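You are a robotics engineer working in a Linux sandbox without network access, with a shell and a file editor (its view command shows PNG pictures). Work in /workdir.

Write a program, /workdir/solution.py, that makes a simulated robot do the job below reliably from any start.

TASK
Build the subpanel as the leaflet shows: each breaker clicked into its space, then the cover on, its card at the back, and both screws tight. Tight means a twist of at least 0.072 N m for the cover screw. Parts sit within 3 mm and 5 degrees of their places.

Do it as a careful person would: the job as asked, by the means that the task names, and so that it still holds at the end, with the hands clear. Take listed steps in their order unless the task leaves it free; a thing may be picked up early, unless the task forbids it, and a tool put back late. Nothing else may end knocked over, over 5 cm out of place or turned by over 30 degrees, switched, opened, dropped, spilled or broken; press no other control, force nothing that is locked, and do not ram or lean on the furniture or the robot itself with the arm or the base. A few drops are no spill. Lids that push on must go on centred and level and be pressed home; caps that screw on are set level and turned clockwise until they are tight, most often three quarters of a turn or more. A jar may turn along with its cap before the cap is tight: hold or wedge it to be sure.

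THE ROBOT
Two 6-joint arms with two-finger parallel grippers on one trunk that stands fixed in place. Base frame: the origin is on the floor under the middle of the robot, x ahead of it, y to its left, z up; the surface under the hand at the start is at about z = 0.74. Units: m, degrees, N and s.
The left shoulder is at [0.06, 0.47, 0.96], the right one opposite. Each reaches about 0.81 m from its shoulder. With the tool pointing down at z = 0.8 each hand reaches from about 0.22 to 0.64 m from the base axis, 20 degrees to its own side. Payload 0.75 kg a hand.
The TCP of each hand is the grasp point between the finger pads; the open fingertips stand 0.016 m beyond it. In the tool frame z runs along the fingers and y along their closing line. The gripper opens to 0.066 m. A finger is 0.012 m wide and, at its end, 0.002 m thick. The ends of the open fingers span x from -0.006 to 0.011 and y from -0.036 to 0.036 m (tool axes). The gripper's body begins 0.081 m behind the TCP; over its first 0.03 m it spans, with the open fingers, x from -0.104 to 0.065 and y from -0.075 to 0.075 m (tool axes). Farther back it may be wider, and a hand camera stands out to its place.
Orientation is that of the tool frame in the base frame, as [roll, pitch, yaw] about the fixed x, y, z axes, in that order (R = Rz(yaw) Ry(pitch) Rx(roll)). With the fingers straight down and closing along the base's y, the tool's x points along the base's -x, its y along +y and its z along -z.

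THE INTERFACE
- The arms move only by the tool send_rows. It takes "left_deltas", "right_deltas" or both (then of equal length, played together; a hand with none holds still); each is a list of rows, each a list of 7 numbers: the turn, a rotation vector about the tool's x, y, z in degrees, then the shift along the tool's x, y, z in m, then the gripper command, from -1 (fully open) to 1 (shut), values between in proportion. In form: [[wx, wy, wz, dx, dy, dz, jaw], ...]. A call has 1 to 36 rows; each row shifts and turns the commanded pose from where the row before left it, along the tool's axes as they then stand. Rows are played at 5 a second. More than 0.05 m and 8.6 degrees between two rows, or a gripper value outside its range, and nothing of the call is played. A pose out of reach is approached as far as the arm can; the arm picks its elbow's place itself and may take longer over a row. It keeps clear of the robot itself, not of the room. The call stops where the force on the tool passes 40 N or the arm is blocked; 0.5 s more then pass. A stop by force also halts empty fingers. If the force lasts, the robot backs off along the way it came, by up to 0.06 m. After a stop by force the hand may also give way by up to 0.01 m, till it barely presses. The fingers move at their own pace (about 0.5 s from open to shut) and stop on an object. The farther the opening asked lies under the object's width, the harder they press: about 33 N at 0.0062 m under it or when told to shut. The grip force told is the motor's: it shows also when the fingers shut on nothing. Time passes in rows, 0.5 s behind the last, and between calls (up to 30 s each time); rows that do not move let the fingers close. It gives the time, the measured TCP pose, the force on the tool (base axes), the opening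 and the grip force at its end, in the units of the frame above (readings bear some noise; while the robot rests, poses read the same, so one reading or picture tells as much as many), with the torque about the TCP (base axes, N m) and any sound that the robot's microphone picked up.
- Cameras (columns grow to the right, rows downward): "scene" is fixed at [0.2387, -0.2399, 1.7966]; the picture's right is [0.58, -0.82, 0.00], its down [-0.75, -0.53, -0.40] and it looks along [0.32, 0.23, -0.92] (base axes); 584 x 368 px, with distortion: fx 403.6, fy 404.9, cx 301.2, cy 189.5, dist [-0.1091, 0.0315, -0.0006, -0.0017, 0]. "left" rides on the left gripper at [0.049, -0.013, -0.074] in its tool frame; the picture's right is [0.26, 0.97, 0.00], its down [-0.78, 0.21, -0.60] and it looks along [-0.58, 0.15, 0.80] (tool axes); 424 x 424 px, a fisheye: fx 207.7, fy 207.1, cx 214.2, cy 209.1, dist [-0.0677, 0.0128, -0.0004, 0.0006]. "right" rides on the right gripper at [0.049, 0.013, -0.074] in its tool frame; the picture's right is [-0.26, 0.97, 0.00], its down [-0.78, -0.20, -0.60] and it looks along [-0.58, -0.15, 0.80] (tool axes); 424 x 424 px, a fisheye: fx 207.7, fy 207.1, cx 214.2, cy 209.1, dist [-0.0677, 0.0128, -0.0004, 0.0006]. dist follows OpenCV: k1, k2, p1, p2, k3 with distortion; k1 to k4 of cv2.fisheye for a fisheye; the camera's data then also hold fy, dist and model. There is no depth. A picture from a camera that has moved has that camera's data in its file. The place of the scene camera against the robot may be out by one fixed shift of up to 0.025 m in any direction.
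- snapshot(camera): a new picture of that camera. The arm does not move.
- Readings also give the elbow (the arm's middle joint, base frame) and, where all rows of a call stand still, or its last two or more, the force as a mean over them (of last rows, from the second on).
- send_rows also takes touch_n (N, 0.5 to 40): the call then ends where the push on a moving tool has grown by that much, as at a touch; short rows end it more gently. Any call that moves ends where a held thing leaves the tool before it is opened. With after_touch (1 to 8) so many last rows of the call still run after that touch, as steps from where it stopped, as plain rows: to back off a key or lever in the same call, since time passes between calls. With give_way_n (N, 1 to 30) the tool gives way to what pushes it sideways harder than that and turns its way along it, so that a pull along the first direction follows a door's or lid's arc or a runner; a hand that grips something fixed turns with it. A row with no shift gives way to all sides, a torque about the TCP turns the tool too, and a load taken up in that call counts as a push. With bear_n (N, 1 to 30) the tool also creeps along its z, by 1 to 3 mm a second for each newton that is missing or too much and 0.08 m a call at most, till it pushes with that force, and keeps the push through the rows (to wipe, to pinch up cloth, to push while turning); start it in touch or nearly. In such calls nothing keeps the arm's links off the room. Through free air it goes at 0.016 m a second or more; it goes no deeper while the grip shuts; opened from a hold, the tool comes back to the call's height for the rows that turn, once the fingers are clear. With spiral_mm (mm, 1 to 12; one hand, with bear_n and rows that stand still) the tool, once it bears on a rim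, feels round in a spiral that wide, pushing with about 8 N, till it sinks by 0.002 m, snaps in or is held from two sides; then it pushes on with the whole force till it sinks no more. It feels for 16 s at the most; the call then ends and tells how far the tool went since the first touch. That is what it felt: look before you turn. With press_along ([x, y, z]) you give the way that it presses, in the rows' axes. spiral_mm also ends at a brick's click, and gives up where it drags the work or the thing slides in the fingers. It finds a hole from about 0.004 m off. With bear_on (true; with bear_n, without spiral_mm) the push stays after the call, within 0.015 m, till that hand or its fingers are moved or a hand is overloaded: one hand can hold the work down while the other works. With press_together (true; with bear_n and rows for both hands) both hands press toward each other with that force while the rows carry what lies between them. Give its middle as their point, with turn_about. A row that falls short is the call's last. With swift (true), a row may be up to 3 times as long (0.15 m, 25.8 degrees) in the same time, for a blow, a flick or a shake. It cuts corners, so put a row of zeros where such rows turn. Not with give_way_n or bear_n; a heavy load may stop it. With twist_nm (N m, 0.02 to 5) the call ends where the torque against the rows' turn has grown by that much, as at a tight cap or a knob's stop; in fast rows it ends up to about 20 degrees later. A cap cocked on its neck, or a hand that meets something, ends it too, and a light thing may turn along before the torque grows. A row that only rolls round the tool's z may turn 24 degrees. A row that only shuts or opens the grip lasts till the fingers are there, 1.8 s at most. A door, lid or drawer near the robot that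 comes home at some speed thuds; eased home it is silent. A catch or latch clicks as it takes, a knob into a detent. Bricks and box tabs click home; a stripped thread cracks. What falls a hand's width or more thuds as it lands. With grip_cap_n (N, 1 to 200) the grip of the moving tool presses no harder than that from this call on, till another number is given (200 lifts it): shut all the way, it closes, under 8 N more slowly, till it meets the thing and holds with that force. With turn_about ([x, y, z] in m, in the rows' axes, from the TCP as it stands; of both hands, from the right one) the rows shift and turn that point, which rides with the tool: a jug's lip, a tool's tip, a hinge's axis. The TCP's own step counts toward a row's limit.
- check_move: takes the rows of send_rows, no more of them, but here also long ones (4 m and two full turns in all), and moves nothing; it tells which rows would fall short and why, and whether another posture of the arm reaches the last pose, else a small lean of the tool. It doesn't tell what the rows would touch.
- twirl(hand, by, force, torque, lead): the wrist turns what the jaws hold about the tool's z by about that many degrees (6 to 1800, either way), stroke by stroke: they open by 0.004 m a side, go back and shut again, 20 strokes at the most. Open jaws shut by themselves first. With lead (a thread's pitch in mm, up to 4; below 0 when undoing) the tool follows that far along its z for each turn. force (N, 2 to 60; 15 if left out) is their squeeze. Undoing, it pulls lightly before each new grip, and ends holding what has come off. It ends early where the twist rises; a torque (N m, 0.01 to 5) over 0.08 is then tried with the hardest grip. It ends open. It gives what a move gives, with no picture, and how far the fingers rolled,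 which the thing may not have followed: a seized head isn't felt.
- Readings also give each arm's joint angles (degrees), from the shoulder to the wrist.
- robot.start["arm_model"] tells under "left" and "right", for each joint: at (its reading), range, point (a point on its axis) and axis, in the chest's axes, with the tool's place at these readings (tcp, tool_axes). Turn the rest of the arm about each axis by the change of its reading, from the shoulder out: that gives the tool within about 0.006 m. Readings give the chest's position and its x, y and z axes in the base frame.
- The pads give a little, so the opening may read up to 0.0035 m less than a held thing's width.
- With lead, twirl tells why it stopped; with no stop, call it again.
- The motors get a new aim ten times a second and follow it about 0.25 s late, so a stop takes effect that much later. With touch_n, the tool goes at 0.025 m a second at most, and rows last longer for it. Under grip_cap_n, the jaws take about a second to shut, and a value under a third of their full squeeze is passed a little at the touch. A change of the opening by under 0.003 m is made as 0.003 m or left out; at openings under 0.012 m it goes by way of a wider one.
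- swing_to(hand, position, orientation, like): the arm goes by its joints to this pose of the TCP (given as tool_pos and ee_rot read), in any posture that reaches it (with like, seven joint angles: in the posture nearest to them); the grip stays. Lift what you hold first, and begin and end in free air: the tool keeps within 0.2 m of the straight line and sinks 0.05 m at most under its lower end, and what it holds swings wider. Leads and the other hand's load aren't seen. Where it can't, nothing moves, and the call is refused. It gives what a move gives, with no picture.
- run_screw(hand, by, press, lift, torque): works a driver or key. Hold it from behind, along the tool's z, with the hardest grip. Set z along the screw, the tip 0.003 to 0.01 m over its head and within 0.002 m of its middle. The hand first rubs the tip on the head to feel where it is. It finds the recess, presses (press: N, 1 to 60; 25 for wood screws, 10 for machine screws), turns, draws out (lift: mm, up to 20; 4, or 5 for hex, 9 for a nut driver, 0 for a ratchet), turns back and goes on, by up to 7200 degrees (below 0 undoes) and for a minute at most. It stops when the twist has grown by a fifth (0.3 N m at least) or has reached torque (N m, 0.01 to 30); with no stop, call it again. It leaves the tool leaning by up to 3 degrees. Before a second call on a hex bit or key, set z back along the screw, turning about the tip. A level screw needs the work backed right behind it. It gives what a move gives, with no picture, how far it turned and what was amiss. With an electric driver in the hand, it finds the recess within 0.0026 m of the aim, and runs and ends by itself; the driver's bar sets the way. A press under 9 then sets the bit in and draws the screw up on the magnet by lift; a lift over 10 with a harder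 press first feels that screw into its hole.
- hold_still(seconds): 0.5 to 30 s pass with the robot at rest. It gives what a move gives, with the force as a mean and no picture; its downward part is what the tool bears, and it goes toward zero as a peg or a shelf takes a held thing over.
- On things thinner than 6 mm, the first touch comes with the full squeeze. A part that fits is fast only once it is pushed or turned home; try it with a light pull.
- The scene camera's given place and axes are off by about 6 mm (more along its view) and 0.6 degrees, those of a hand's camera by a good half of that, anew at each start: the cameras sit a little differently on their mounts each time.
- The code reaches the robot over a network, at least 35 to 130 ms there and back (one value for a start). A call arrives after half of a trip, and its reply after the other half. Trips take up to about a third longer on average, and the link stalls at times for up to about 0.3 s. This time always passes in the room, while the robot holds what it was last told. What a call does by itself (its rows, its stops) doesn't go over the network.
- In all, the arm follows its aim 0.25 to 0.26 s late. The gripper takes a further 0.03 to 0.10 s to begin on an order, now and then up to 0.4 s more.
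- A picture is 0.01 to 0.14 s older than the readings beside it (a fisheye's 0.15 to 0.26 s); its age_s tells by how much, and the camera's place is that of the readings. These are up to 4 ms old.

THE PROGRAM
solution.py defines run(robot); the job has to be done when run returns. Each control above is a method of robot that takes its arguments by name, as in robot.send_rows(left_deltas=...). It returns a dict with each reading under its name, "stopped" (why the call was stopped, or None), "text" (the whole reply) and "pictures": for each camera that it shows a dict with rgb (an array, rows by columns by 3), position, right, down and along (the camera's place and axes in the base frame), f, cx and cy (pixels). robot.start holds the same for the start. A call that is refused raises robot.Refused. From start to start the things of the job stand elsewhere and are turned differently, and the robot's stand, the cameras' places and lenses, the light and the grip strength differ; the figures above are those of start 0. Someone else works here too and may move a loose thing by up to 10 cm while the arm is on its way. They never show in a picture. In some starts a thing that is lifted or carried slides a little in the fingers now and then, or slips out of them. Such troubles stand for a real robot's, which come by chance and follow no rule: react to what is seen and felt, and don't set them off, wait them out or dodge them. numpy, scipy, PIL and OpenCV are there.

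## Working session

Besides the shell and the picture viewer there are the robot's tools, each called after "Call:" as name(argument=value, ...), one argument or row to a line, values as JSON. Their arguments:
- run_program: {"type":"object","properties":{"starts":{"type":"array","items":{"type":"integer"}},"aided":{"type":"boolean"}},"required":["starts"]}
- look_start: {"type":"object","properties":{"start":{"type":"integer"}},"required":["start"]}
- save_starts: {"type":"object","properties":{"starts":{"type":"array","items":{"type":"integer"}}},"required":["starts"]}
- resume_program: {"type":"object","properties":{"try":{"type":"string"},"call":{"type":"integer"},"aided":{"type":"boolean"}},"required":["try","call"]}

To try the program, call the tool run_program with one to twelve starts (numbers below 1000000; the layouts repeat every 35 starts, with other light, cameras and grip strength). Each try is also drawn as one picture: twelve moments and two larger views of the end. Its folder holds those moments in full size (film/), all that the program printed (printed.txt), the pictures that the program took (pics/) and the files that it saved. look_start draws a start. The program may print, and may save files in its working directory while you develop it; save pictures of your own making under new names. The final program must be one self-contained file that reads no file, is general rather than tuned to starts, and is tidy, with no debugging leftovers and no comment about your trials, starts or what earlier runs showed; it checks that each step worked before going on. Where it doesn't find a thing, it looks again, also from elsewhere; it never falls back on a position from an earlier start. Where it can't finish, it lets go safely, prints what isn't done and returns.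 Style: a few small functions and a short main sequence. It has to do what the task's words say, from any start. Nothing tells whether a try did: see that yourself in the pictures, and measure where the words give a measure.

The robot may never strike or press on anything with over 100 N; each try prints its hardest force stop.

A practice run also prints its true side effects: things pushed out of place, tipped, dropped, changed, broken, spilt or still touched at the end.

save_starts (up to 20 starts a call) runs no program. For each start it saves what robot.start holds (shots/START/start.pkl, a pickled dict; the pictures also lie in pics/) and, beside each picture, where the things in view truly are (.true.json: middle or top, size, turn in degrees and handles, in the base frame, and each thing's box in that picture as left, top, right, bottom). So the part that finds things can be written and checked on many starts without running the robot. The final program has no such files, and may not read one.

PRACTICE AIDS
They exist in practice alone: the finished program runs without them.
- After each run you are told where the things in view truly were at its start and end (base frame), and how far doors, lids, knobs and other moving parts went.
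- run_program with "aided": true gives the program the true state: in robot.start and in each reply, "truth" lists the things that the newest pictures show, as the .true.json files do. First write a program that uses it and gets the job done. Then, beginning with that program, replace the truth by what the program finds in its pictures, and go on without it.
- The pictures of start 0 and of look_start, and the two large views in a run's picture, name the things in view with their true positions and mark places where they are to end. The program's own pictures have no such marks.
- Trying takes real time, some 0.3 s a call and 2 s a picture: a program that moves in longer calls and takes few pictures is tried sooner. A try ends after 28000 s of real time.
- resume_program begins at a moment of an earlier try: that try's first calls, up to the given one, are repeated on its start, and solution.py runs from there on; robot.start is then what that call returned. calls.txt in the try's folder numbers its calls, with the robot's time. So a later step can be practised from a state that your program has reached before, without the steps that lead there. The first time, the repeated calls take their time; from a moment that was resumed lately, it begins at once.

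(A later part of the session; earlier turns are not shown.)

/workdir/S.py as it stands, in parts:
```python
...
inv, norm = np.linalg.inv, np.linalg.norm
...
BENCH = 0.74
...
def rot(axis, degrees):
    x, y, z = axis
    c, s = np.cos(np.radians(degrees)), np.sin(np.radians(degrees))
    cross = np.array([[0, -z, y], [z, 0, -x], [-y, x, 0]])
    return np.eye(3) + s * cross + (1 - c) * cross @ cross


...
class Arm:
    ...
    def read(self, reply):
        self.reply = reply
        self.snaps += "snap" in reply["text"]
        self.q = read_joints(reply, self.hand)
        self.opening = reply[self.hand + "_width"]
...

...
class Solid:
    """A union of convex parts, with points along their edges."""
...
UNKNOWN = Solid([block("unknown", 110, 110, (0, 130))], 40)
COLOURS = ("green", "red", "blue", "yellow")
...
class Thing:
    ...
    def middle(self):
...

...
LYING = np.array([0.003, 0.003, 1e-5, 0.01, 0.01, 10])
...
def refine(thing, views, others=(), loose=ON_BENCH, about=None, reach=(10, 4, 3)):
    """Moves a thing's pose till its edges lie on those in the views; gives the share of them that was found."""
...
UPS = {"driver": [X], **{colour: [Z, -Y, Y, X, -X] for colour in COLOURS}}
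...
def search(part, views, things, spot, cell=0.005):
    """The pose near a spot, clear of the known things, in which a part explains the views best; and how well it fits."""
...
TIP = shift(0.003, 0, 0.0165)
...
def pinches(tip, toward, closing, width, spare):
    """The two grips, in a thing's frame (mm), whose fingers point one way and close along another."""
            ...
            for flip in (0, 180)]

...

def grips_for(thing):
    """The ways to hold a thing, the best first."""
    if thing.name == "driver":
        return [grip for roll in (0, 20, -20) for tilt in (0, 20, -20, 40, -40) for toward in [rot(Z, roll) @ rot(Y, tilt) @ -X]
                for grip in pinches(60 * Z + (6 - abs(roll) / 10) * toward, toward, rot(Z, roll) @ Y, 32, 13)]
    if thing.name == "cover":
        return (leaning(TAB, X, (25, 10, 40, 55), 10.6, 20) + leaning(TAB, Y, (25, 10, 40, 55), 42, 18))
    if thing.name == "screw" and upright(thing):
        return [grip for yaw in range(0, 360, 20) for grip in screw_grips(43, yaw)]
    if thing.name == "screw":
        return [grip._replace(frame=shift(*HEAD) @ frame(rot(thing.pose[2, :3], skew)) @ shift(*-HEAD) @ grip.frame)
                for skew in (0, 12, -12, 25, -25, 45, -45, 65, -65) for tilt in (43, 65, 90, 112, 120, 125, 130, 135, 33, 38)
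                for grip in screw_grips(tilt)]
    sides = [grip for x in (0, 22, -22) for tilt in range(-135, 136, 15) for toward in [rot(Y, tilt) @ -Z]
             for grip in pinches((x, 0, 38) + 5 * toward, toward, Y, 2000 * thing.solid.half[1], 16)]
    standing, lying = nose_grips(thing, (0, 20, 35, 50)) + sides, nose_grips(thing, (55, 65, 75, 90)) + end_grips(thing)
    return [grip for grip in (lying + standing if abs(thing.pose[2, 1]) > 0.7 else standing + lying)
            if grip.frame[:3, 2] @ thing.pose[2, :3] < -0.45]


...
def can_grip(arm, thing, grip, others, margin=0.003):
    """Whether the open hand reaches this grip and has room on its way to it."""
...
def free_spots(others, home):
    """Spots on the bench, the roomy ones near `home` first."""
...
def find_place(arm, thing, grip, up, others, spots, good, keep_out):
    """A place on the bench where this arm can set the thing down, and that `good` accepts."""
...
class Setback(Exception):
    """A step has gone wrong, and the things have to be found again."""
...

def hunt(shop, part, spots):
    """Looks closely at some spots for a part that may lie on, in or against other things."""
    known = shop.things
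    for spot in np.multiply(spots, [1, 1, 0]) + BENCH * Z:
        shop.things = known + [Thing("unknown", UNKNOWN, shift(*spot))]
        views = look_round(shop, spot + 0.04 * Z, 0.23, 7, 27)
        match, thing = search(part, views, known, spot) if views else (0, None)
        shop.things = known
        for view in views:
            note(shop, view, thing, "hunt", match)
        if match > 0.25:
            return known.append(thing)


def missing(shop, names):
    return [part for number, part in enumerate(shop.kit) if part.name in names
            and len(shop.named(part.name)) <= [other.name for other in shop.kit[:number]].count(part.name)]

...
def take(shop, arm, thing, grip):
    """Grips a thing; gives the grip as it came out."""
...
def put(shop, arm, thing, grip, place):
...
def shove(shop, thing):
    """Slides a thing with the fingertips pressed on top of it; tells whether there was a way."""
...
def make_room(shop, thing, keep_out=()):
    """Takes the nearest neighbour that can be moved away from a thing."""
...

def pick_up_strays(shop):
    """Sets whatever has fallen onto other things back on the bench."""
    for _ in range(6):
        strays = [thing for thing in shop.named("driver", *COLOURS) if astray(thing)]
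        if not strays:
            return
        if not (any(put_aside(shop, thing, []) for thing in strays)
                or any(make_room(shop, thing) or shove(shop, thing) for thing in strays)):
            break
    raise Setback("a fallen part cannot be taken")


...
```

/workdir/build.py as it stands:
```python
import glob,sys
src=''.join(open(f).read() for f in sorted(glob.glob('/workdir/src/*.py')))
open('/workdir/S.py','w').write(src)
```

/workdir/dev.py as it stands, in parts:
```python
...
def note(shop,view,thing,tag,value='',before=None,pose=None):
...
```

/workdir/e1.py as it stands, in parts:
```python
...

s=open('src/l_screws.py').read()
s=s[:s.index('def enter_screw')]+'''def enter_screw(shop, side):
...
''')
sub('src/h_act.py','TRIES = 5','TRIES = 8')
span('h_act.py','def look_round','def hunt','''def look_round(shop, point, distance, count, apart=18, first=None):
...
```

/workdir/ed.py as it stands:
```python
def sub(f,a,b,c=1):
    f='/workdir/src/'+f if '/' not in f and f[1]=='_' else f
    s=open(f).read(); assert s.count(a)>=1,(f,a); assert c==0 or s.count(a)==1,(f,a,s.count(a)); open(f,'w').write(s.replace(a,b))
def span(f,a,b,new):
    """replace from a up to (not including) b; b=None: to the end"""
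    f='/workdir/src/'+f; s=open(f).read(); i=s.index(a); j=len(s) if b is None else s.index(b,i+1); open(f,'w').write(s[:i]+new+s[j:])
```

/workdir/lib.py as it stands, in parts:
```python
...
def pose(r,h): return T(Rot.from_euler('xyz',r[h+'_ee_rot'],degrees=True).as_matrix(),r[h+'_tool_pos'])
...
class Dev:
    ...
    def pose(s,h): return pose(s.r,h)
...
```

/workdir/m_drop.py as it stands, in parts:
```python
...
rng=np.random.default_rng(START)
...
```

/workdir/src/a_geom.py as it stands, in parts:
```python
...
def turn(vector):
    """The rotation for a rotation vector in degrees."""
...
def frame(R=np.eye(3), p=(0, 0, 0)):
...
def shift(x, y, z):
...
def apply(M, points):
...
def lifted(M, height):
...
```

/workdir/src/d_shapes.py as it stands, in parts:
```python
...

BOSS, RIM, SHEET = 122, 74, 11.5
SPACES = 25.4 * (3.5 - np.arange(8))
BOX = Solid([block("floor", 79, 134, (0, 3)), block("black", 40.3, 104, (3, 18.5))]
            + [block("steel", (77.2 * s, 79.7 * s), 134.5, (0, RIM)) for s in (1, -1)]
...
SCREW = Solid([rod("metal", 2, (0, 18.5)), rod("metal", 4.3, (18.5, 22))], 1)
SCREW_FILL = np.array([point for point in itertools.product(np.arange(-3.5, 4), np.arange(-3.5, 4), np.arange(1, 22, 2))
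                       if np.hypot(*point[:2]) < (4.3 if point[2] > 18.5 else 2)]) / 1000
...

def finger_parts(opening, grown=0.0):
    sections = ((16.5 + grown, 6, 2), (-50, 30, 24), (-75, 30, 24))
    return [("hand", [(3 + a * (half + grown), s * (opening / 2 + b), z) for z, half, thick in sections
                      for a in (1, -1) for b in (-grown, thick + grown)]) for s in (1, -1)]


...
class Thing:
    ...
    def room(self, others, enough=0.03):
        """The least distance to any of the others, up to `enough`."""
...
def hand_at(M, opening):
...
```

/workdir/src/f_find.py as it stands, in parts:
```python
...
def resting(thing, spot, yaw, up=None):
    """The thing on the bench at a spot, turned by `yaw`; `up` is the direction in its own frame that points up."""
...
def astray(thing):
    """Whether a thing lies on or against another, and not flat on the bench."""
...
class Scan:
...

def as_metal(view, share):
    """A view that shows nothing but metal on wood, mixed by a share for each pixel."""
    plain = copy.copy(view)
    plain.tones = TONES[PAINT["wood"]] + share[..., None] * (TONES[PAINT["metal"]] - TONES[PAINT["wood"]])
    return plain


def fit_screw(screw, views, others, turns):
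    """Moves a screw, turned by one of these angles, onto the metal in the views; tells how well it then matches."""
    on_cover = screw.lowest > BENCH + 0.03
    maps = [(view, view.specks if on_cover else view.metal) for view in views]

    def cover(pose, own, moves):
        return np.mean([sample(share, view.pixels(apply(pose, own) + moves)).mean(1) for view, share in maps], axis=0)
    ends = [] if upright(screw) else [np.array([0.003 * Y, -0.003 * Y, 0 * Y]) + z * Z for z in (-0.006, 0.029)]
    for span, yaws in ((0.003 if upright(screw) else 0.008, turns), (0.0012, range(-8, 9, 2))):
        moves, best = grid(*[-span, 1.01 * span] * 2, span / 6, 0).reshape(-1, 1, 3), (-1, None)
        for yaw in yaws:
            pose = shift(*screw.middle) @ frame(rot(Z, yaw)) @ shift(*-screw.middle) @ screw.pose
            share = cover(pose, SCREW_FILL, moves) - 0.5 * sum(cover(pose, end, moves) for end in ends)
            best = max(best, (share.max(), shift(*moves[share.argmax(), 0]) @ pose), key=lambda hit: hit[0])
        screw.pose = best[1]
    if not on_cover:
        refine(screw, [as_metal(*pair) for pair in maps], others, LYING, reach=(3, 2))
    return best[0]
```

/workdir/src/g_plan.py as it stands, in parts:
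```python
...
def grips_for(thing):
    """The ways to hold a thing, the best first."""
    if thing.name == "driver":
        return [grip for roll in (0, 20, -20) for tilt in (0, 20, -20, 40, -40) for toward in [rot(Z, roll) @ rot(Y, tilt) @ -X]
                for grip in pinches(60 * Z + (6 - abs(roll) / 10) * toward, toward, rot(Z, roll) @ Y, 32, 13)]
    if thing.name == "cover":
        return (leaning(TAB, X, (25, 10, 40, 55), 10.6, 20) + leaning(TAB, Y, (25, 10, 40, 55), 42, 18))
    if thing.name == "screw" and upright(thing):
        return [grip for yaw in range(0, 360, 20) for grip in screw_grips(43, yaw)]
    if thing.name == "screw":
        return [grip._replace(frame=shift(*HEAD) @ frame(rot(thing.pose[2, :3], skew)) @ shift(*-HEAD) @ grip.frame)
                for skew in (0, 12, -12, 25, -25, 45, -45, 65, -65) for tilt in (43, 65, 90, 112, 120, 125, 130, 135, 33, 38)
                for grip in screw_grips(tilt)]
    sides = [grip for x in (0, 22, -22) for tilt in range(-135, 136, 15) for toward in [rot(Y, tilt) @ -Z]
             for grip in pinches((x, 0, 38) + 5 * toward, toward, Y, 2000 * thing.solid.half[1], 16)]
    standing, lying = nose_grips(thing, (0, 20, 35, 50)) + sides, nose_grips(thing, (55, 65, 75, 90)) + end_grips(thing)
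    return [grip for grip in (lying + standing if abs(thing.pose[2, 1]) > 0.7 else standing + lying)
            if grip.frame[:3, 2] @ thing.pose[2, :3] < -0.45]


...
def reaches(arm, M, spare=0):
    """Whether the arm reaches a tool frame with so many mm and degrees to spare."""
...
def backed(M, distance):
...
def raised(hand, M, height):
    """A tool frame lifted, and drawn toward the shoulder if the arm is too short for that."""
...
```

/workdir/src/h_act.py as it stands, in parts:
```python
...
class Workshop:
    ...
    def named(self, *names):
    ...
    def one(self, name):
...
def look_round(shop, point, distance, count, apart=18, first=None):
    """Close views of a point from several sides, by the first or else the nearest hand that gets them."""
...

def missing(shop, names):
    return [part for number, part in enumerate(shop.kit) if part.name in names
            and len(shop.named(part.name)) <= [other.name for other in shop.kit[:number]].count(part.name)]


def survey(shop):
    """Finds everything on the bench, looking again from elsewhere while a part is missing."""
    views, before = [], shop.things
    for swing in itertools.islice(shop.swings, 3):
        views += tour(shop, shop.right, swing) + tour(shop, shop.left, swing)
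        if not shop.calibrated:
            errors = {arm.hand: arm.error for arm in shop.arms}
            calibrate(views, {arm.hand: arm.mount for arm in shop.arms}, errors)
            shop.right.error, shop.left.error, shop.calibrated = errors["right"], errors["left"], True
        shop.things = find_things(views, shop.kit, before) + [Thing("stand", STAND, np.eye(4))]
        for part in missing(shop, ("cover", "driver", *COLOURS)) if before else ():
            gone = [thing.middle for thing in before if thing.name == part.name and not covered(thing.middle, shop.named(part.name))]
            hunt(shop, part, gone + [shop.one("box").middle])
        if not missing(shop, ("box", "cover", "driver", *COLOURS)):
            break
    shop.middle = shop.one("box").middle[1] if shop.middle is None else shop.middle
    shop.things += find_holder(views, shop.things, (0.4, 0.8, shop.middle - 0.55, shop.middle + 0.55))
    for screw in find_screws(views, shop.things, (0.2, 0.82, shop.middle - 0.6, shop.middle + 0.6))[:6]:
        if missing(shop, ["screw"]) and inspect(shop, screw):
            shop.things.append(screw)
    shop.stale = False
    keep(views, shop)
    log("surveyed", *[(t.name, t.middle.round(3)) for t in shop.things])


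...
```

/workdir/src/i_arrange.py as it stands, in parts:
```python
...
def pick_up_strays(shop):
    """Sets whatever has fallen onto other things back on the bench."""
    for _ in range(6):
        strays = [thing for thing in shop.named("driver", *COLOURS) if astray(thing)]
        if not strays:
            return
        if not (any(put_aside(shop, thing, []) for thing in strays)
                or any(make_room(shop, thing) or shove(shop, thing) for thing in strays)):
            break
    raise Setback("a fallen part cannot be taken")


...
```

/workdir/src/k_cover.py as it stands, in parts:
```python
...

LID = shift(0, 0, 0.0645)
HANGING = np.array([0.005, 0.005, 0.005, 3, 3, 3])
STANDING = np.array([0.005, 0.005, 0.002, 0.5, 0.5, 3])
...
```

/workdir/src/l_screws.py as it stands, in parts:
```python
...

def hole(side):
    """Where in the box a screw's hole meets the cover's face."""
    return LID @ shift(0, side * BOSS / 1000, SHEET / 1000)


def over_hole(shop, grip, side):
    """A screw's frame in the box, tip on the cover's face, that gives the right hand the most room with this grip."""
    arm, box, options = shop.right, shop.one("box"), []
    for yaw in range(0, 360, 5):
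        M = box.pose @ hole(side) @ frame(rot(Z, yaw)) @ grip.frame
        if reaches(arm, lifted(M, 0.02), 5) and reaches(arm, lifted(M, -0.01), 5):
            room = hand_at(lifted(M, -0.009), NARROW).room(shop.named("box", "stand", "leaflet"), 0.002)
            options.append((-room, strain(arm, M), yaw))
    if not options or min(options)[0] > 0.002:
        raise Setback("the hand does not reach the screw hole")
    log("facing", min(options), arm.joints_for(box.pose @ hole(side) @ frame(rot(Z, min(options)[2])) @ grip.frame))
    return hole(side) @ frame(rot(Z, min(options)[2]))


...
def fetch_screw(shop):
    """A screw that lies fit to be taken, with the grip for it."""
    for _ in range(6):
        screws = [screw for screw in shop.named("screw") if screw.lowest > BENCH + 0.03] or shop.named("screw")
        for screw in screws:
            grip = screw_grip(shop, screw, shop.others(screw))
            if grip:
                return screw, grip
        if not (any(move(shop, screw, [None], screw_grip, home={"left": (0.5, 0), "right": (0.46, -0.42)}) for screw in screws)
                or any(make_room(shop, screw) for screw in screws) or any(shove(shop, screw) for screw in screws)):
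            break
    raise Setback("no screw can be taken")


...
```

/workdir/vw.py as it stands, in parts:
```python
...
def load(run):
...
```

View /workdir/v/a.png

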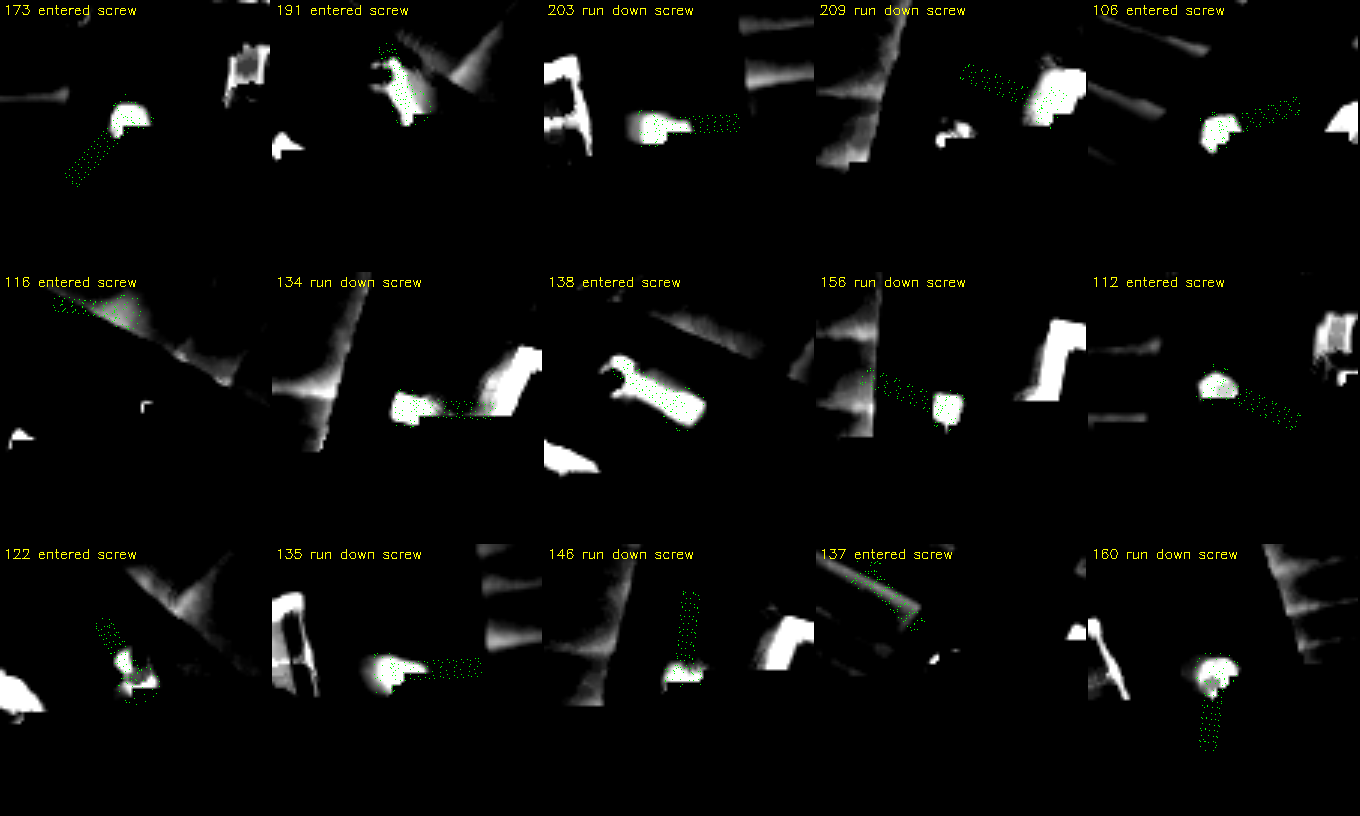

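```bash
cd /workdir && export OMP_NUM_THREADS=1 && cat > e2.py <<'EOF'
from ed import *
sub('f_find.py','''    on_cover = screw.lowest > BENCH + 0.03
    maps = [(view, view.specks if on_cover else view.metal) for view in views]
''','''    maps = [(view, view.specks if on_cover(screw) else view.metal) for view in views]
''')
sub('f_find.py','''    if not on_cover:
        refine(screw, [as_metal(*pair) for pair in maps], others, LYING, reach=(3, 2))
''','''    if on_cover(screw):
        return min(cover(screw.pose, SCREW_FILL[SCREW_FILL[:, 2] // 0.0075 == third], np.zeros((1, 1, 3)))[0] for third in range(3))
    refine(screw, [as_metal(*pair) for pair in maps], others, LYING, reach=(3, 2))
''')
sub('f_find.py','''def as_metal''','''def on_cover(screw):
    return screw.lowest > BENCH + 0.03


def as_metal''')
sub('l_screws.py','''[screw for screw in shop.named("screw") if screw.lowest > BENCH + 0.03] or shop.named("screw")''','shop.named("screw")')
s=open('src/l_screws.py').read()
h=s[s.index('def hole(side)'):s.index('def over_hole')]
sub('l_screws.py',h,'')
sub('k_cover.py','LID = shift(0, 0, 0.0645)\n','')
sub('d_shapes.py','BOSS, RIM, SHEET = 122, 74, 11.5\n','BOSS, RIM, SHEET = 122, 74, 11.5\nLID = shift(0, 0, 0.0645)\n')
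sub('d_shapes.py','def finger_parts',h+'def finger_parts')
sub('h_act.py','def missing(shop','''def hunt_on_cover(shop, side):
    """Looks closely for a screw that lies on the cover near one of its holes."""
    box = shop.one("box")
    views = look_round(shop, (box.pose @ hole(side))[:3, 3], 0.125, 3)
    lying = resting(Thing("screw", SCREW, frame(rot(Y, 82))), np.zeros(3), 0).pose
    options = [Thing("screw", SCREW, box.pose @ hole(side) @ shift(x, y, -BENCH) @ lying)
               for x, y in itertools.product((-0.032, -0.016, 0, 0.016, 0.032), (-0.012, 0, 0.012)) if views]
    fits = [(fit_screw(screw, views, [box], range(0, 360, 15)) * (screw.room([box]) > -0.002), screw) for screw in options]
    match, screw = max(fits, key=lambda hit: hit[0], default=(0, None))
    for view in views:
        note(shop, view, screw, "on cover", match)
    if match > 0.45:
        shop.things.append(screw)


def missing(shop''')
sub('h_act.py','''    shop.stale = False
''','''    for side, state in shop.screws.items():
        if state == "loose" and missing(shop, ["screw"]) and not shop.named("cover"):
            hunt_on_cover(shop, side)
    shop.stale = False
''')
sub('i_arrange.py','''if astray(thing)]
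        if not strays''','''if astray(thing)]
        strays += filter(on_cover, shop.named("screw"))
        if not strays''')
sub('g_plan.py','''for skew in (0, 12, -12, 25, -25, 45, -45, 65, -65) for tilt in (43, 65, 90, 112, 120, 125, 130, 135, 33, 38)
''','''for skew in (0, 12, -12, 25, -25, 45, -45, 65, -65)
                for tilt in ((90, 70, 110, 50, 130) if on_cover(thing) else (43, 65, 90, 112, 120, 125, 130, 135, 33, 38))
''')
EOF
python3 e2.py && python3 build.py && cat > t_in.py <<'EOF'
from vw import *
import dev,S
class Fake:
    def __init__(s): pass
def case(run,n):
    v=load(run)[n];return v.things[0],v.things[1:],v
def arms():
    n,shop=pickle.load(open('/workdir/runs/046_start47/cp_0.pkl','rb'));return shop
if __name__=='__main__':
    shop=arms()
    for run,n in (('046_start36',50),('046_start43',50),('046_start39',142),('046_start39',152),('046_start39',122)):
        th,oth,v=case(run,n);box=[o for o in oth if o.name=='box'][0];P=inv(box.pose)@th.pose
        print(run,v.tag,'in box',(apply(inv(box.pose),th.middle)*1e3).round(),'x',P[:3,0].round(2),'y',P[:3,1].round(2),'z',P[:3,2].round(2),'parts',len(box.solid.parts),'room',round(th.room([box])*1e3,1))
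        out=[]
        for k,g in enumerate(grips_for(th)):
            M=th.pose@g.frame
            for arm in shop.arms:
                if reaches(arm,M):
                    ways=[M,backed(M,.035),raised(arm.hand,M,.04),raised(arm.hand,backed(M,.035),.04)]
                    r=[round(1e3*hand_at(F,g.opening).room(oth,.01),1) for F in ways];out.append((min(r),r,k,arm.hand,g.width,M[:3,2].round(2)))
        for o in sorted(out,key=lambda o:-o[0])[:4]: print('   ',*o)
EOF
python3 t_in.py
```

```text
046_start36 50 hunt red in box [-4. 17. 52.] x [0.96 0.23 0.17] y [-0.02  0.65 -0.76] z [-0.28  0.73  0.62] parts 24 room -5.8
    -0.6 [np.float64(-0.6), 10.0, 10.0, 10.0] 2 right 0.043 [ 0.09  0.29 -0.95]
    -0.6 [np.float64(-0.6), 10.0, 10.0, 10.0] 3 right 0.043 [ 0.09  0.29 -0.95]
    -1.2 [np.float64(-1.2), 10.0, 10.0, 10.0] 4 right 0.043 [ 0.03  0.44 -0.9 ]
    -1.2 [np.float64(-1.2), 10.0, 10.0, 10.0] 5 right 0.043 [ 0.03  0.44 -0.9 ]
046_start43 50 hunt blue in box [-31. -55.  38.] x [-0.52 -0.82  0.24] y [0.13 0.2  0.97] z [-0.85  0.53  0.  ] parts 30 room -1.8
    -4.2 [np.float64(-4.2), np.float64(1.4), np.float64(5.2), 10.0] 6 right 0.043 [-0.13 -0.19 -0.97]
    -4.2 [np.float64(-4.2), np.float64(1.4), np.float64(5.2), 10.0] 7 right 0.043 [-0.13 -0.19 -0.97]
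    -5.8 [np.float64(-5.8), np.float64(-1.1), np.float64(4.3), 10.0] 5 right 0.043 [ 0.08 -0.33 -0.94]
    -5.8 [np.float64(-5.8), np.float64(-1.1), np.float64(4.3), 10.0] 5 left 0.043 [ 0.08 -0.33 -0.94]
046_start39 142 hunt red in box [ 32. -83.  38.] x [-0.99  0.14 -0.04] y [0.01 0.36 0.93] z [ 0.15  0.92 -0.35] parts 42 room -5.7
    -6.1 [np.float64(-6.1), np.float64(0.2), np.float64(-3.5), 10.0] 18 right 0.0585 [-0.69 -0.22 -0.69]
    -6.1 [np.float64(-6.1), np.float64(0.2), np.float64(-3.5), 10.0] 19 right 0.0585 [-0.69 -0.22 -0.69]
    -7.1 [np.float64(-7.1), np.float64(-1.1), np.float64(-2.8), 10.0] 10 right 0.0585 [-0.48 -0.28 -0.83]
    -7.1 [np.float64(-7.1), np.float64(-1.1), np.float64(-2.8), 10.0] 11 right 0.0585 [-0.48 -0.28 -0.83]
046_start39 152 hunt red in box [ 31. -88.  36.] x [ 0.99 -0.16  0.02] y [-0.02  0.01  1.  ] z [-0.16 -0.99  0.01] parts 42 room -1.0
    -5.4 [np.float64(-5.4), np.float64(-1.8), np.float64(-0.8), 10.0] 6 right 0.043 [ 0.01 -0.01 -1.  ]
    -5.4 [np.float64(-5.4), np.float64(-1.8), np.float64(-0.8), 10.0] 7 right 0.043 [ 0.01 -0.01 -1.  ]
    -6.7 [np.float64(-6.7), np.float64(-2.4), np.float64(-1.1), 10.0] 4 right 0.043 [ 0.03  0.25 -0.97]
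    -6.7 [np.float64(-6.7), np.float64(-2.4), np.float64(-1.1), 10.0] 5 right 0.043 [ 0.03  0.25 -0.97]
046_start39 122 hunt yellow in box [-14. -42.  65.] x [ 0.9  -0.43 -0.01] y [ 0.43  0.9  -0.01] z [0.01 0.01 1.  ] parts 36 room 0.4
    10.0 [10.0, 10.0, 10.0, 10.0] 0 right 0.043 [-0.02 -0.   -1.  ]
    10.0 [10.0, 10.0, 10.0, 10.0] 1 right 0.043 [-0.02 -0.   -1.  ]
    10.0 [10.0, 10.0, 10.0, 10.0] 2 right 0.043 [ 0.1   0.32 -0.94]
    10.0 [10.0, 10.0, 10.0, 10.0] 3 right 0.043 [ 0.1   0.32 -0.94]/workdir/t_in.py:8: DeprecationWarning: Pickle, copy, and deepcopy support will be removed from itertools in Python 3.14.
  n,shop=pickle.load(open('/workdir/runs/046_start47/cp_0.pkl','rb'));return shop
```

```bash
cd /workdir && export OMP_NUM_THREADS=1 && ls runs/046_start36 | head -40 | tr '\n' ' '; grep -n "on_cover" src/*.py | wc -l; cat > t_in2.py <<'EOF'
import warnings;warnings.simplefilter('ignore')
from t_in import *
import time
shop=arms();rng=np.random.default_rng(1)
def boxed(k):
    parts=list(BOX.parts)
    for c,sp in ORDER[:k]:
        parts+=[(p,apply(shift(0,.0254*(4.5-sp),.013),np.divide(cs,1000))*1000) for p,cs in SOLIDS[c].parts]
    return Thing('box',Solid(parts,4),STATION)
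BOXES=[boxed(k) for k in range(7)]
def synth():
    while True:
        k=rng.integers(7);box=BOXES[k];c=ORDER[k][0];up=[Y,-Y,Y,-Y,X,-X][rng.integers(6)]
        for _ in range(60):
            th=resting(Thing(c,SOLIDS[c],np.eye(4)),apply(STATION,[rng.uniform(-.04,.04),rng.uniform(-.11,.11),0]),rng.uniform(0,360),up)
            th.pose=lifted(th.pose,.0245)
            if th.room([box])>0:
                th.pose=lifted(th.pose,-.003);return th,[box]
def best_room(th,oth,grips,self_check=False):
    best=(-.02,None)
    for g in grips:
        M=th.pose@g.frame
        if M[2,2]>-.45: continue
        r=hand_at(M,g.opening).room(oth,.004)
        if r<=best[0]: continue
        for arm in shop.arms:
            if reaches(arm,M):
                r=min([r]+[hand_at(F,g.opening).room(oth,.004) for F in (backed(M,.015),backed(M,.035),raised(arm.hand,M,.04))])
                if r>best[0]: best=(r,g)
                break
        if best[0]>=.004: break
    return best
CASES=[case(*a)[:2] for a in (('046_start36',50),('046_start43',50),('046_start39',142),('046_start39',152))]+[synth() for _ in range(60)]
def report(name,f):
    t=time.time();R=np.array([best_room(th,oth,f(th))[0] for th,oth in CASES])*1e3
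    print(name,R[:4].round(1),'>=3:',(R>=3).mean().round(2),'>=1:',(R>=1).mean().round(2),'>=-2:',(R>=-2).mean().round(2),len(f(CASES[1][0])),round(time.time()-t));return R
def skewed(grips,spare,skews):
    return [Grip(g.frame@TIP@frame(turn(s))@inv(TIP),g.width,min(OPEN,g.width+spare)) for s in skews for g in grips]
if __name__=='__main__':
    report('now',grips_for)
    report('spare8',lambda t:skewed(grips_for(t),.008,[(0,0,0)]))
    SK=[(a,0,b) for a in (0,15,-15) for b in (0,12,-12)]
    report('skew',lambda t:skewed(grips_for(t),.011,SK))
EOF
timeout 550 python3 t_in2.py
```

```text
calls.txt cp_0.pkl film film.png log.txt pics printed.txt solution.py survey0.pkl survey1.pkl survey10.pkl survey11.pkl survey12.pkl survey13.pkl survey14.pkl survey15.pkl survey16.pkl survey17.pkl survey18.pkl survey19.pkl survey2.pkl survey20.pkl survey21.pkl survey22.pkl survey23.pkl survey24.pkl survey25.pkl survey26.pkl survey27.pkl survey3.pkl survey4.pkl survey5.pkl survey6.pkl survey7.pkl survey8.pkl survey9.pkl trace.pk views.pk 7
now [-0.6 -4.2 -6.1 -5.4] >=3: 0.7 >=1: 0.73 >=-2: 0.83 26 1
spare8 [ 0.2 -5.6 -6.1 -3.5] >=3: 0.72 >=1: 0.73 >=-2: 0.83 26 1
skew [ 4.  -4.  -1.2 -2.4] >=3: 0.8 >=1: 0.86 >=-2: 0.89 234 3
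```

```bash
cd /workdir && export OMP_NUM_THREADS=1 && cat > t_in3.py <<'EOF'
from t_in2 import *
@functools.lru_cache(None)
def family(solid,kinds,spare=10):
    w=1000*solid.half[1];out=[];b=Thing('b',solid,np.eye(4))
    faces={'nose':(X,43,[(0,y,z) for y in (-w+6,0,w-6) for z in (64,68)]),
           'handle':(X,13.1,[(-10.1,y,z) for y in (-w+8,w-8) for z in (77,80)]),
           'handley':(Y,2*w-7,[(-10,0,77)]),
           'ends':(Z,58.5,[(x,y,29.3) for x in (-33,-29,29,33) for y in (-w+6,0,w-6)]),
           'sides':(Y,2*w,[(x,0,z) for x in (-28,0,28) for z in (8,30,50)]+[(x,0,64) for x in (-14,14)])}
    for k in kinds:
        closing,width,spots=faces[k]
        for spot in spots:
            for a in range(0,360,15):
                toward=rot(closing,a)@np.roll(closing,1)
                for g in pinches(np.add(spot,4*toward),toward,closing,width,spare)[:1]:
                    if hand_at(g.frame,g.width+.003).room([b],.002)>0 and hand_at(g.frame,g.opening).room([b],.002)>0: out+=pinches(np.add(spot,4*toward),toward,closing,width,spare)
    return out
if __name__=='__main__':
    for kinds in (('nose',),('handle',),('ends',),('nose','ends','sides'),('nose','ends','sides','handle')):
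        report(str(kinds),lambda t:family(t.solid,kinds))
    SK=[(a,0,0) for a in (0,15,-15)]
    report('skew nes',lambda t:skewed(family(t.solid,('nose','ends','sides')),.011,SK))
    report('skew nesh',lambda t:skewed(family(t.solid,('nose','ends','sides','handle')),.011,SK))
EOF
timeout 550 python3 t_in3.py; cat runs/046_start47/printed.txt | head -20
```

```text
('nose',) [  4.   -4.8 -11.9  -2.6] >=3: 0.22 >=1: 0.23 >=-2: 0.25 72 0
('handle',) [  0.3  -8.2 -11.3  -1.2] >=3: 0.16 >=1: 0.19 >=-2: 0.34 56 0
('ends',) [ 0.8  0.6 -4.2 -3.7] >=3: 0.8 >=1: 0.81 >=-2: 0.88 254 1
('nose', 'ends', 'sides') [ 4.   0.6 -4.2 -2.6] >=3: 0.84 >=1: 0.86 >=-2: 0.89 852 2
('nose', 'ends', 'sides', 'handle') [ 4.   0.6 -4.2 -1.2] >=3: 0.84 >=1: 0.86 >=-2: 0.91 908 2
skew nes [ 4.   0.6 -0.2 -1.2] >=3: 0.86 >=1: 0.88 >=-2: 1.0 2556 5
skew nesh [ 4.   0.6 -0.2 -1. ] >=3: 0.86 >=1: 0.88 >=-2: 1.0 2724 6
calls 969 t 1896 cpu 71
```

```bash
cd /workdir && export OMP_NUM_THREADS=1 && cat > e2.py <<'EOF'
from ed import *
sub('g_plan.py','def grips_for(thing):','''@functools.lru_cache(None)
def tight_grips(solid):
    """Shallow grips from all sides on a breaker's nose, ends and sides, those near its middle first."""
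    half, breaker = 1000 * solid.half[1], Thing("breaker", solid, np.eye(4))
    spots = ([(X, 43, (0, y, z)) for y in (6 - half, 0, half - 6) for z in (64, 68)]
             + [(Z, 58.5, (x, y, 29.3)) for x in (-33, -29, 29, 33) for y in (6 - half, 0, half - 6)]
             + [(Y, 2 * half, (x, 0, z)) for x in (-28, 0, 28) for z in (8, 30, 50, 64) if z < 58 or x == 0])
    grips = [grip for closing, width, spot in spots for angle in range(0, 360, 15)
             for toward in [rot(closing, angle) @ np.roll(closing, 1)] for grip in pinches(spot + 4 * toward, toward, closing, width, 11)]
    return sorted((grip for grip in grips if hand_at(grip.frame, grip.width + 0.003).room([breaker]) > 0),
                  key=lambda grip: norm(grip.frame[:3, 3] - solid.middle))


def grips_for(thing):''')
sub('i_arrange.py','def pick_up_strays(shop):','''def fish_out(shop, breaker):
    """Takes a breaker out of a tight place with a pinch that may be askew or brush a wall; tells whether it did."""
    others = shop.others(breaker)
    spots = free_spots(others, (0.45, -0.35))
    for margin, skew, arm in itertools.product((0.003, 0.001, -0.001, -0.0025), (0, 15, -15), shop.arms):
        for grip in tight_grips(breaker.solid):
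            askew = grip._replace(frame=grip.frame @ TIP @ frame(rot(X, skew)) @ inv(TIP))
            if askew.frame[:3, 2] @ breaker.pose[2, :3] < -0.55 and all(
                    can_grip(arm, breaker, askew._replace(opening=opening), others, margin) for opening in (grip.opening, grip.width)):
                places = (find_place(arm, breaker, grip, up, others, spots, lambda place: True, []) for up in UPS[breaker.name] + [None])
                for place in filter(None, places):
                    take(shop, arm, breaker, askew)
                    put(shop, arm, breaker, grip, place)
                    return True
    return False


def pick_up_strays(shop):''')
sub('i_arrange.py','''                or any(make_room(shop, thing) or shove(shop, thing) for thing in strays)):
            break
    raise Setback("a fallen''','''                or any(fish_out(shop, thing) if thing.name in COLOURS else make_room(shop, thing) or shove(shop, thing) for thing in strays)):
            break
    raise Setback("a fallen''')
span('h_act.py','def hunt(shop','def hunt_on_cover','''def hunt(shop, part, spots):
    """Looks closely at some spots for a part that may lie on, in or against other things."""
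    known, best = shop.things, (0.25, None)
    for spot in np.multiply(spots, [1, 1, 0]) + BENCH * Z:
        if best[0] < 0.4:
            shop.things = known + [Thing("unknown", UNKNOWN, shift(*spot))]
            views = look_round(shop, spot + 0.04 * Z, 0.23, 7, 27)
            shop.things = known
            for _ in range(3):
                if views and best[0] < 0.4:
                    best = max(best, search(part, views, known, spot), key=lambda hit: hit[0])
            for view in views:
                note(shop, view, best[1], "hunt", best[0])
    known += filter(None, best[1:])


''')
EOF
python3 e2.py && python3 build.py && cat > t_in4.py <<'EOF'
from t_in2 import *
import S
S.log=lambda *a:None
for th,oth in CASES[:24]:
    t=time.time();got=[]
    shop.things=[th]+oth;S.take=lambda s,a,b,g:got.append((a.hand,g.width,(b.pose@g.frame)[:3,2].round(2),round(1e3*hand_at(b.pose@g.frame,g.opening).room(oth,.01),1)));S.put=lambda s,a,b,g,p:got.append((p.middle.round(2),p.pose[2,:3].round(1)))
    print(S.fish_out(shop,th),*got,round(time.time()-t,1))
EOF
python3 t_in4.py; grep -n "does not click" -B26 runs/046_start36/log.txt | cut -c1-150 | head -40
```

```text
True ('right', 0.043, array([ 0.03,  0.44, -0.9 ]), np.float64(4.6)) (array([ 0.5 , -0.3 ,  0.75]), array([ 0., -1.,  0.])) 0.3
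True ('right', 0.0585, array([-0.13, -0.19, -0.97]), np.float64(0.6)) (array([ 0.36, -0.36,  0.75]), array([0., 1., 0.])) 0.8
True ('right', np.float64(0.025), array([-0.43,  0.71, -0.55]), np.float64(-0.5)) (array([ 0.44, -0.36,  0.78]), array([-1.,  0.,  0.])) 0.8
False 1.1
True ('right', 0.0585, array([ 0.47, -0.16, -0.87]), np.float64(1.0)) (array([ 0.44, -0.36,  0.75]), array([ 0., -1.,  0.])) 0.5
True ('right', 0.0585, array([ 0., -0., -1.]), np.float64(6.0)) (array([ 0.44, -0.36,  0.75]), array([ 0., -1.,  0.])) 0.0
True ('right', 0.0585, array([-0., -0., -1.]), np.float64(3.1)) (array([ 0.44, -0.36,  0.75]), array([0., 1., 0.])) 0.0
True ('right', np.float64(0.025), array([ 0.46,  0.2 , -0.87]), np.float64(4.1)) (array([ 0.44, -0.36,  0.78]), array([-1.,  0.,  0.])) 0.1
True ('right', np.float64(0.025), array([ 0.66,  0.25, -0.71]), np.float64(4.6)) (array([ 0.44, -0.36,  0.78]), array([0., 0., 1.])) 0.0
True ('right', 0.0585, array([ 0.54, -0.06, -0.84]), np.float64(0.1)) (array([ 0.44, -0.36,  0.75]), array([ 0., -1.,  0.])) 0.5
True ('right', np.float64(0.025), array([-0.63, -0.32, -0.71]), np.float64(5.7)) (array([ 0.44, -0.36,  0.78]), array([1., 0., 0.])) 0.1
True ('right', 0.0585, array([ 0.,  0., -1.]), np.float64(8.2)) (array([ 0.44, -0.36,  0.75]), array([0., 1., 0.])) 0.0
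True ('right', np.float64(0.025), array([ 0.69,  0.15, -0.71]), np.float64(4.3)) (array([ 0.44, -0.36,  0.78]), array([-1.,  0.,  0.])) 0.0
True ('right', np.float64(0.025), array([-0.42, -0.57, -0.71]), np.float64(5.0)) (array([ 0.44, -0.36,  0.78]), array([0., 0., 1.])) 0.0
True ('right', 0.0585, array([ 0.2 ,  0.16, -0.97]), np.float64(7.2)) (array([ 0.44, -0.36,  0.77]), array([0., 1., 0.])) 0.3
True ('right', 0.0585, array([ 0.24,  0.09, -0.97]), np.float64(6.3)) (array([ 0.44, -0.36,  0.77]), array([ 0., -1.,  0.])) 0.0
True ('right', np.float64(0.025), array([ 0.,  0., -1.]), np.float64(3.8)) (array([ 0.44, -0.36,  0.78]), array([1., 0., 0.])) 0.0
True ('right', 0.0585, array([ 0.42, -0.27, -0.87]), np.float64(4.7)) (array([ 0.44, -0.36,  0.77]), array([0., 1., 0.])) 0.0
True ('right', np.float64(0.025), array([-0.13,  0.48, -0.87]), 10.0) (array([ 0.44, -0.36,  0.78]), array([1., 0., 0.])) 0.0
True ('right', 0.0585, array([ 0.15,  0.21, -0.97]), 10.0) (array([ 0.44, -0.36,  0.77]), array([0., 1., 0.])) 0.0
True ('right', np.float64(0.025), array([-0.26, -0.01, -0.97]), np.float64(4.4)) (array([ 0.44, -0.36,  0.78]), array([1., 0., 0.])) 0.0
True ('right', np.float64(0.025), array([-0.42,  0.27, -0.87]), np.float64(8.2)) (array([ 0.44, -0.36,  0.78]), array([-1.,  0.,  0.])) 0.0
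True ('right', 0.043, array([-0.23,  0.12, -0.97]), 10.0) (array([ 0.44, -0.36,  0.77]), array([ 0., -1.,  0.])) 0.0
True ('right', np.float64(0.025), array([ 0.,  0., -1.]), np.float64(6.3)) (array([ 0.44, -0.36,  0.78]), array([-1.,  0.,  0.])) 0.0
29-[154 335s] drag lead [0.0084 0.0015 0.    ] [-9.5  6.  -6.4]
30-[155 335s] confirm box 0.4621 [-0.2 -0.   0.6 -0.  -0.2 -0. ] v19 truth subpanel box [ 1.5  7.  -0.7] tilt 0
31-[156 337s] drag lead [ 0.004  -0.0003  0.    ] [ -7.9   8.  -10.7]
32-[157 337s] confirm box 0.5046 [-0.7 -3.7  0.7 -0.1 -0.2 -2.4] v20 truth subpanel box [ 1.2  7.1 -0.7] tilt 0
33-[161 342s] confirm box 0.5379 [-0.1  0.2 -0.4  0.   0.1  0.1] v21 truth subpanel box [ 2.1  7.  -0.3] tilt 0
34-[166 360s] confirm green 0.7397 [-1.  -0.1 -0.5  0.   0.2  0.4] v22 truth double breaker [1.7 5.3 0.1] tilt 90
35-[170 366s] taken green 0.0597 [ 1.4  0.7  1.5  0.2 -1.   0. ]
36-[172 371s] held green 0.8429 [ 1.3 -0.6  2.5 -0.1 -1.   0.6] v23 truth double breaker [3.7 4.  0.3] tilt 90
37-[177 380s] confirm green 0.7465 [-0.4 -1.6 -0.6  0.2  0.1  0.3] v24 truth double breaker [3.2 3.7 0.5] tilt 90
38-[181 394s] confirm green 0.6372 [ 0.4 -1.9 -0.2 -0.2  0.  -0.4] v25 truth double breaker [3.1 5.5 0.6] tilt 90
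39-[187 403s] taken green 0.0435 [ 0.9 -0.4 -0.5 -0.2 -0.7 -0.4]
40-[189 410s] held green 0.7762 [ 1.1 -1.  -0.8 -0.3 -0.5  0.7] v26 truth double breaker [1.7 5.  0.6] tilt 1
41-[196 420s] confirm green 0.2995 [-0.2 -0.5  0.7 -0.1  0.1  0.4] v27 truth double breaker [2.2 4.4 0.8] tilt 0
42-[199 425s] confirm green 0.5504 [-0.5 -0.5 -0.3  0.  -0.2  0.2] v28 truth double breaker [2.8 5.  1.1] tilt 0
43-[202 430s] taken green 0.0435 [ 0.7  0.9  2.1  0.2 -0.1 -0.1]
44-[205 439s] held green 0.7401 [ 0.1 -1.4  2.  -0.8 -0.4  0.1] v29 truth double breaker [-0.3  3.4  1.1] tilt 0
45-[205 439s] confirm box 0.613 [ 2.   4.1 -0.2 -0.   0.1 -0.2] v30 truth subpanel box [ 0.1  2.9 -0.1] tilt 0
46-[206 442s] down 0.07 green [1.5 2.6 0.7] [ 0.8  0.4 -0.4 -0.1  0.3 -0.3]
47-[207 444s] down 0.018 green [1.6 1.1 0. ] [ 0.6 -1.   0.3 -0.6 -0.2  0.2]
48-[208 444s] held green 0.6965 [ 0.5 -0.1  0.2 -0.1 -0.3 -0.2] v31 truth double breaker [-1.1  3.4  1.1] tilt 0
49-[208 444s] confirm box 0.5415 [ 0.  -0.4 -0.9 -0.3  0.1  0.2] v32 truth subpanel box [-0.   3.1  0.8] tilt 0
50-[213 451s] down 0.014 green [-0.2  0.  -4.7] [ 1.8  1.7  4.8  0.7 -0.4 -0.2]
51-[215 454s] held green 0.7495 [ 0.2 -1.3  2.  -0.7 -0.4  0. ] v33 truth double breaker [-0.7  3.   1.1] tilt 1
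52-[215 454s] confirm box 0.6374 [ 0.2  0.3  1.   0.3 -0.1 -0.1] v34 truth subpanel box [-0.2  3.  -0.2] tilt 0
53-[219 461s] down 0.07 green [ 1.9  4.6 -4.3] [-0.  -0.6  0.3 -0.2 -0.5 -0.1]
54-[224 468s] down 0.018 green [ 0.4  1.8 -0.2] [-1.4 -3.9 -4.7 -0.4  0.4 -0.1]
55:[225 472s] SETBACK the green breaker does not click in
```

```bash
cd /workdir && grep -n "red is not where" -B8 runs/046_start39/log.txt | cut -c1-190 | head -12; echo; grep -n "FORCED DROP driver" -A28 runs/046_start46/log.txt | cut -c1-200
```

```text
56-[320 658s] press 8 [-2.2 -4.2  1.1] [-0.1 -1.1  2.4 -0.5  0.1  0.6]
57-[321 660s] press 4.0 [-1.2 -5.4 11. ] [-0.  -1.   1.8  0.  -0.1  0.5]
58-[322 661s] press 8.0 [ -5.8 -10.3   8.8] [ 0.2 -0.8  1.9 -0.2  0.   0.5]
59-[323 662s]    !! send_rows  heard: snap
60-[323 662s] press 12.0 [-0.5  0.1 16.5] [-1.1 -1.5  0.7 -0.  -0.2  0.5]
61-[327 667s] confirm green 0.5557 [-1.7 -0.7  2.6  0.4  0.7  0.4] v36 truth double breaker [-2.1 -0.1 -2.4] tilt 0
62-[327 667s] CHECKPOINT 0
63-[331 678s] confirm red 0.07 [ 0.  0.  0.  0.  0. -0.] v37 truth single breaker [ -8.7 -77.6   0.9] tilt 90
64:[331 678s] SETBACK the red is not where it was

418:[1592 3331s] FORCED DROP driver [ 0.3275 -0.0326  1.0211] 0.0
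419-[1592 3331s] SETBACK forced drop
420-[1672 3474s] surveyed ('box', array([ 0.321, -0.168,  0.789])) ('leaflet', array([ 0.82 , -0.157,  0.874])) ('driver', array([ 0.427, -0.023,  0.756])) ('stand', array([0.042, 0.   , 0.78 ])) ('ho
421-[1672 3474s] CHECKPOINT down
422-[1677 3512s] shoved driver [0.   0.09] [-2.0355  4.1841 -6.2768  0.7263  0.3522 -0.0915] [ 6.7 -4.9 -2.3]
423-[1755 3649s] surveyed ('box', array([ 0.321, -0.166,  0.789])) ('leaflet', array([ 0.819, -0.154,  0.876])) ('driver', array([ 0.425, -0.023,  0.756])) ('stand', array([0.042, 0.   , 0.78 ])) ('ho
424-[1760 3690s] shoved driver [0.   0.09] [-1.3157  3.9268 -6.3022  0.7325  0.698  -0.1773] [ 7.1 -3.1 -2.2]
425-[1838 3826s] surveyed ('box', array([ 0.322, -0.167,  0.789])) ('leaflet', array([ 0.819, -0.158,  0.876])) ('driver', array([ 0.426, -0.024,  0.755])) ('stand', array([0.042, 0.   , 0.78 ])) ('ho
426-[1844 3870s] shoved driver [0.   0.09] [ 0.5587  3.6497 -4.4218  0.7674  0.8264 -0.0429] [ 7.1 -4.5 -2.4]
427-[1922 4007s] surveyed ('box', array([ 0.322, -0.167,  0.79 ])) ('leaflet', array([ 0.82 , -0.157,  0.875])) ('driver', array([ 0.426, -0.024,  0.755])) ('stand', array([0.042, 0.   , 0.78 ])) ('ho
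428-[1927 4048s] shoved driver [0.   0.09] [-3.3426  6.2228 -4.964   0.8663  0.6826 -0.26  ] [ 6.4 -5.2 -3.2]
429-[2005 4185s] surveyed ('box', array([ 0.322, -0.167,  0.79 ])) ('leaflet', array([ 0.82 , -0.158,  0.876])) ('driver', array([ 0.426, -0.025,  0.754])) ('stand', array([0.042, 0.   , 0.78 ])) ('ho
430-[2005 4185s] SETBACK the screwdriver cannot be taken
431-[2083 4349s] surveyed ('box', array([ 0.322, -0.168,  0.79 ])) ('leaflet', array([ 0.819, -0.157,  0.875])) ('driver', array([ 0.427, -0.023,  0.754])) ('stand', array([0.042, 0.   , 0.78 ])) ('ho
432-[2083 4349s] CHECKPOINT down
433-[2088 4392s] shoved driver [0.   0.09] [-0.8823  5.8772 -6.4898  0.8628  0.6818  0.0572] [ 7.  -5.6 -3.9]
434-[2166 4529s] surveyed ('box', array([ 0.321, -0.166,  0.789])) ('leaflet', array([ 0.819, -0.153,  0.876])) ('driver', array([ 0.426, -0.024,  0.754])) ('stand', array([0.042, 0.   , 0.78 ])) ('ho
435-[2171 4570s] shoved driver [0.   0.09] [-3.1024  5.6135 -6.1571  0.7499  0.4902 -0.1113] [ 6.3 -5.  -2.9]
436-[2249 4707s] surveyed ('box', array([ 0.322, -0.167,  0.79 ])) ('leaflet', array([ 0.818, -0.158,  0.877])) ('driver', array([ 0.427, -0.024,  0.754])) ('stand', array([0.042, 0.   , 0.78 ])) ('ho
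437-[2254 4748s] shoved driver [0.   0.09] [-3.1721  4.756  -5.62    0.3947  0.4693 -0.0451] [ 7.  -4.8 -3.2]
438-[2332 4886s] surveyed ('box', array([ 0.322, -0.167,  0.79 ])) ('leaflet', array([ 0.817, -0.156,  0.877])) ('driver', array([ 0.426, -0.024,  0.754])) ('stand', array([0.042, 0.   , 0.78 ])) ('ho
439-[2337 4922s] shoved driver [0.   0.09] [ 0.3161  3.2913 -5.5198  0.5643  0.2348 -0.0045] [ 6.7 -4.3 -3. ]
440-[2415 5060s] surveyed ('box', array([ 0.322, -0.167,  0.789])) ('leaflet', array([ 0.821, -0.157,  0.875])) ('driver', array([ 0.427, -0.025,  0.753])) ('stand', array([0.042, 0.   , 0.78 ])) ('ho
441-[2415 5060s] SETBACK the screwdriver cannot be taken
442-[2493 5220s] surveyed ('box', array([ 0.322, -0.168,  0.789])) ('leaflet', array([ 0.82 , -0.157,  0.874])) ('driver', array([ 0.427, -0.023,  0.753])) ('stand', array([0.042, 0.   , 0.78 ])) ('ho
443-[2493 5220s] CHECKPOINT down
444-[2499 5258s] shoved driver [0.   0.09] [ 0.7807  4.8366 -3.9254  0.7348  0.6967  0.0353] [ 7.4 -6.  -2.9]
445-[2577 5394s] surveyed ('box', array([ 0.321, -0.166,  0.79 ])) ('leaflet', array([ 0.82 , -0.153,  0.876])) ('driver', array([ 0.426, -0.024,  0.753])) ('stand', array([0.042, 0.   , 0.78 ])) ('ho
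446-[2582 5436s] shoved driver [0.   0.09] [-0.5678  3.8009 -5.1482  0.7271  0.3504 -0.0137] [ 6.7 -5.2 -2.7]
```

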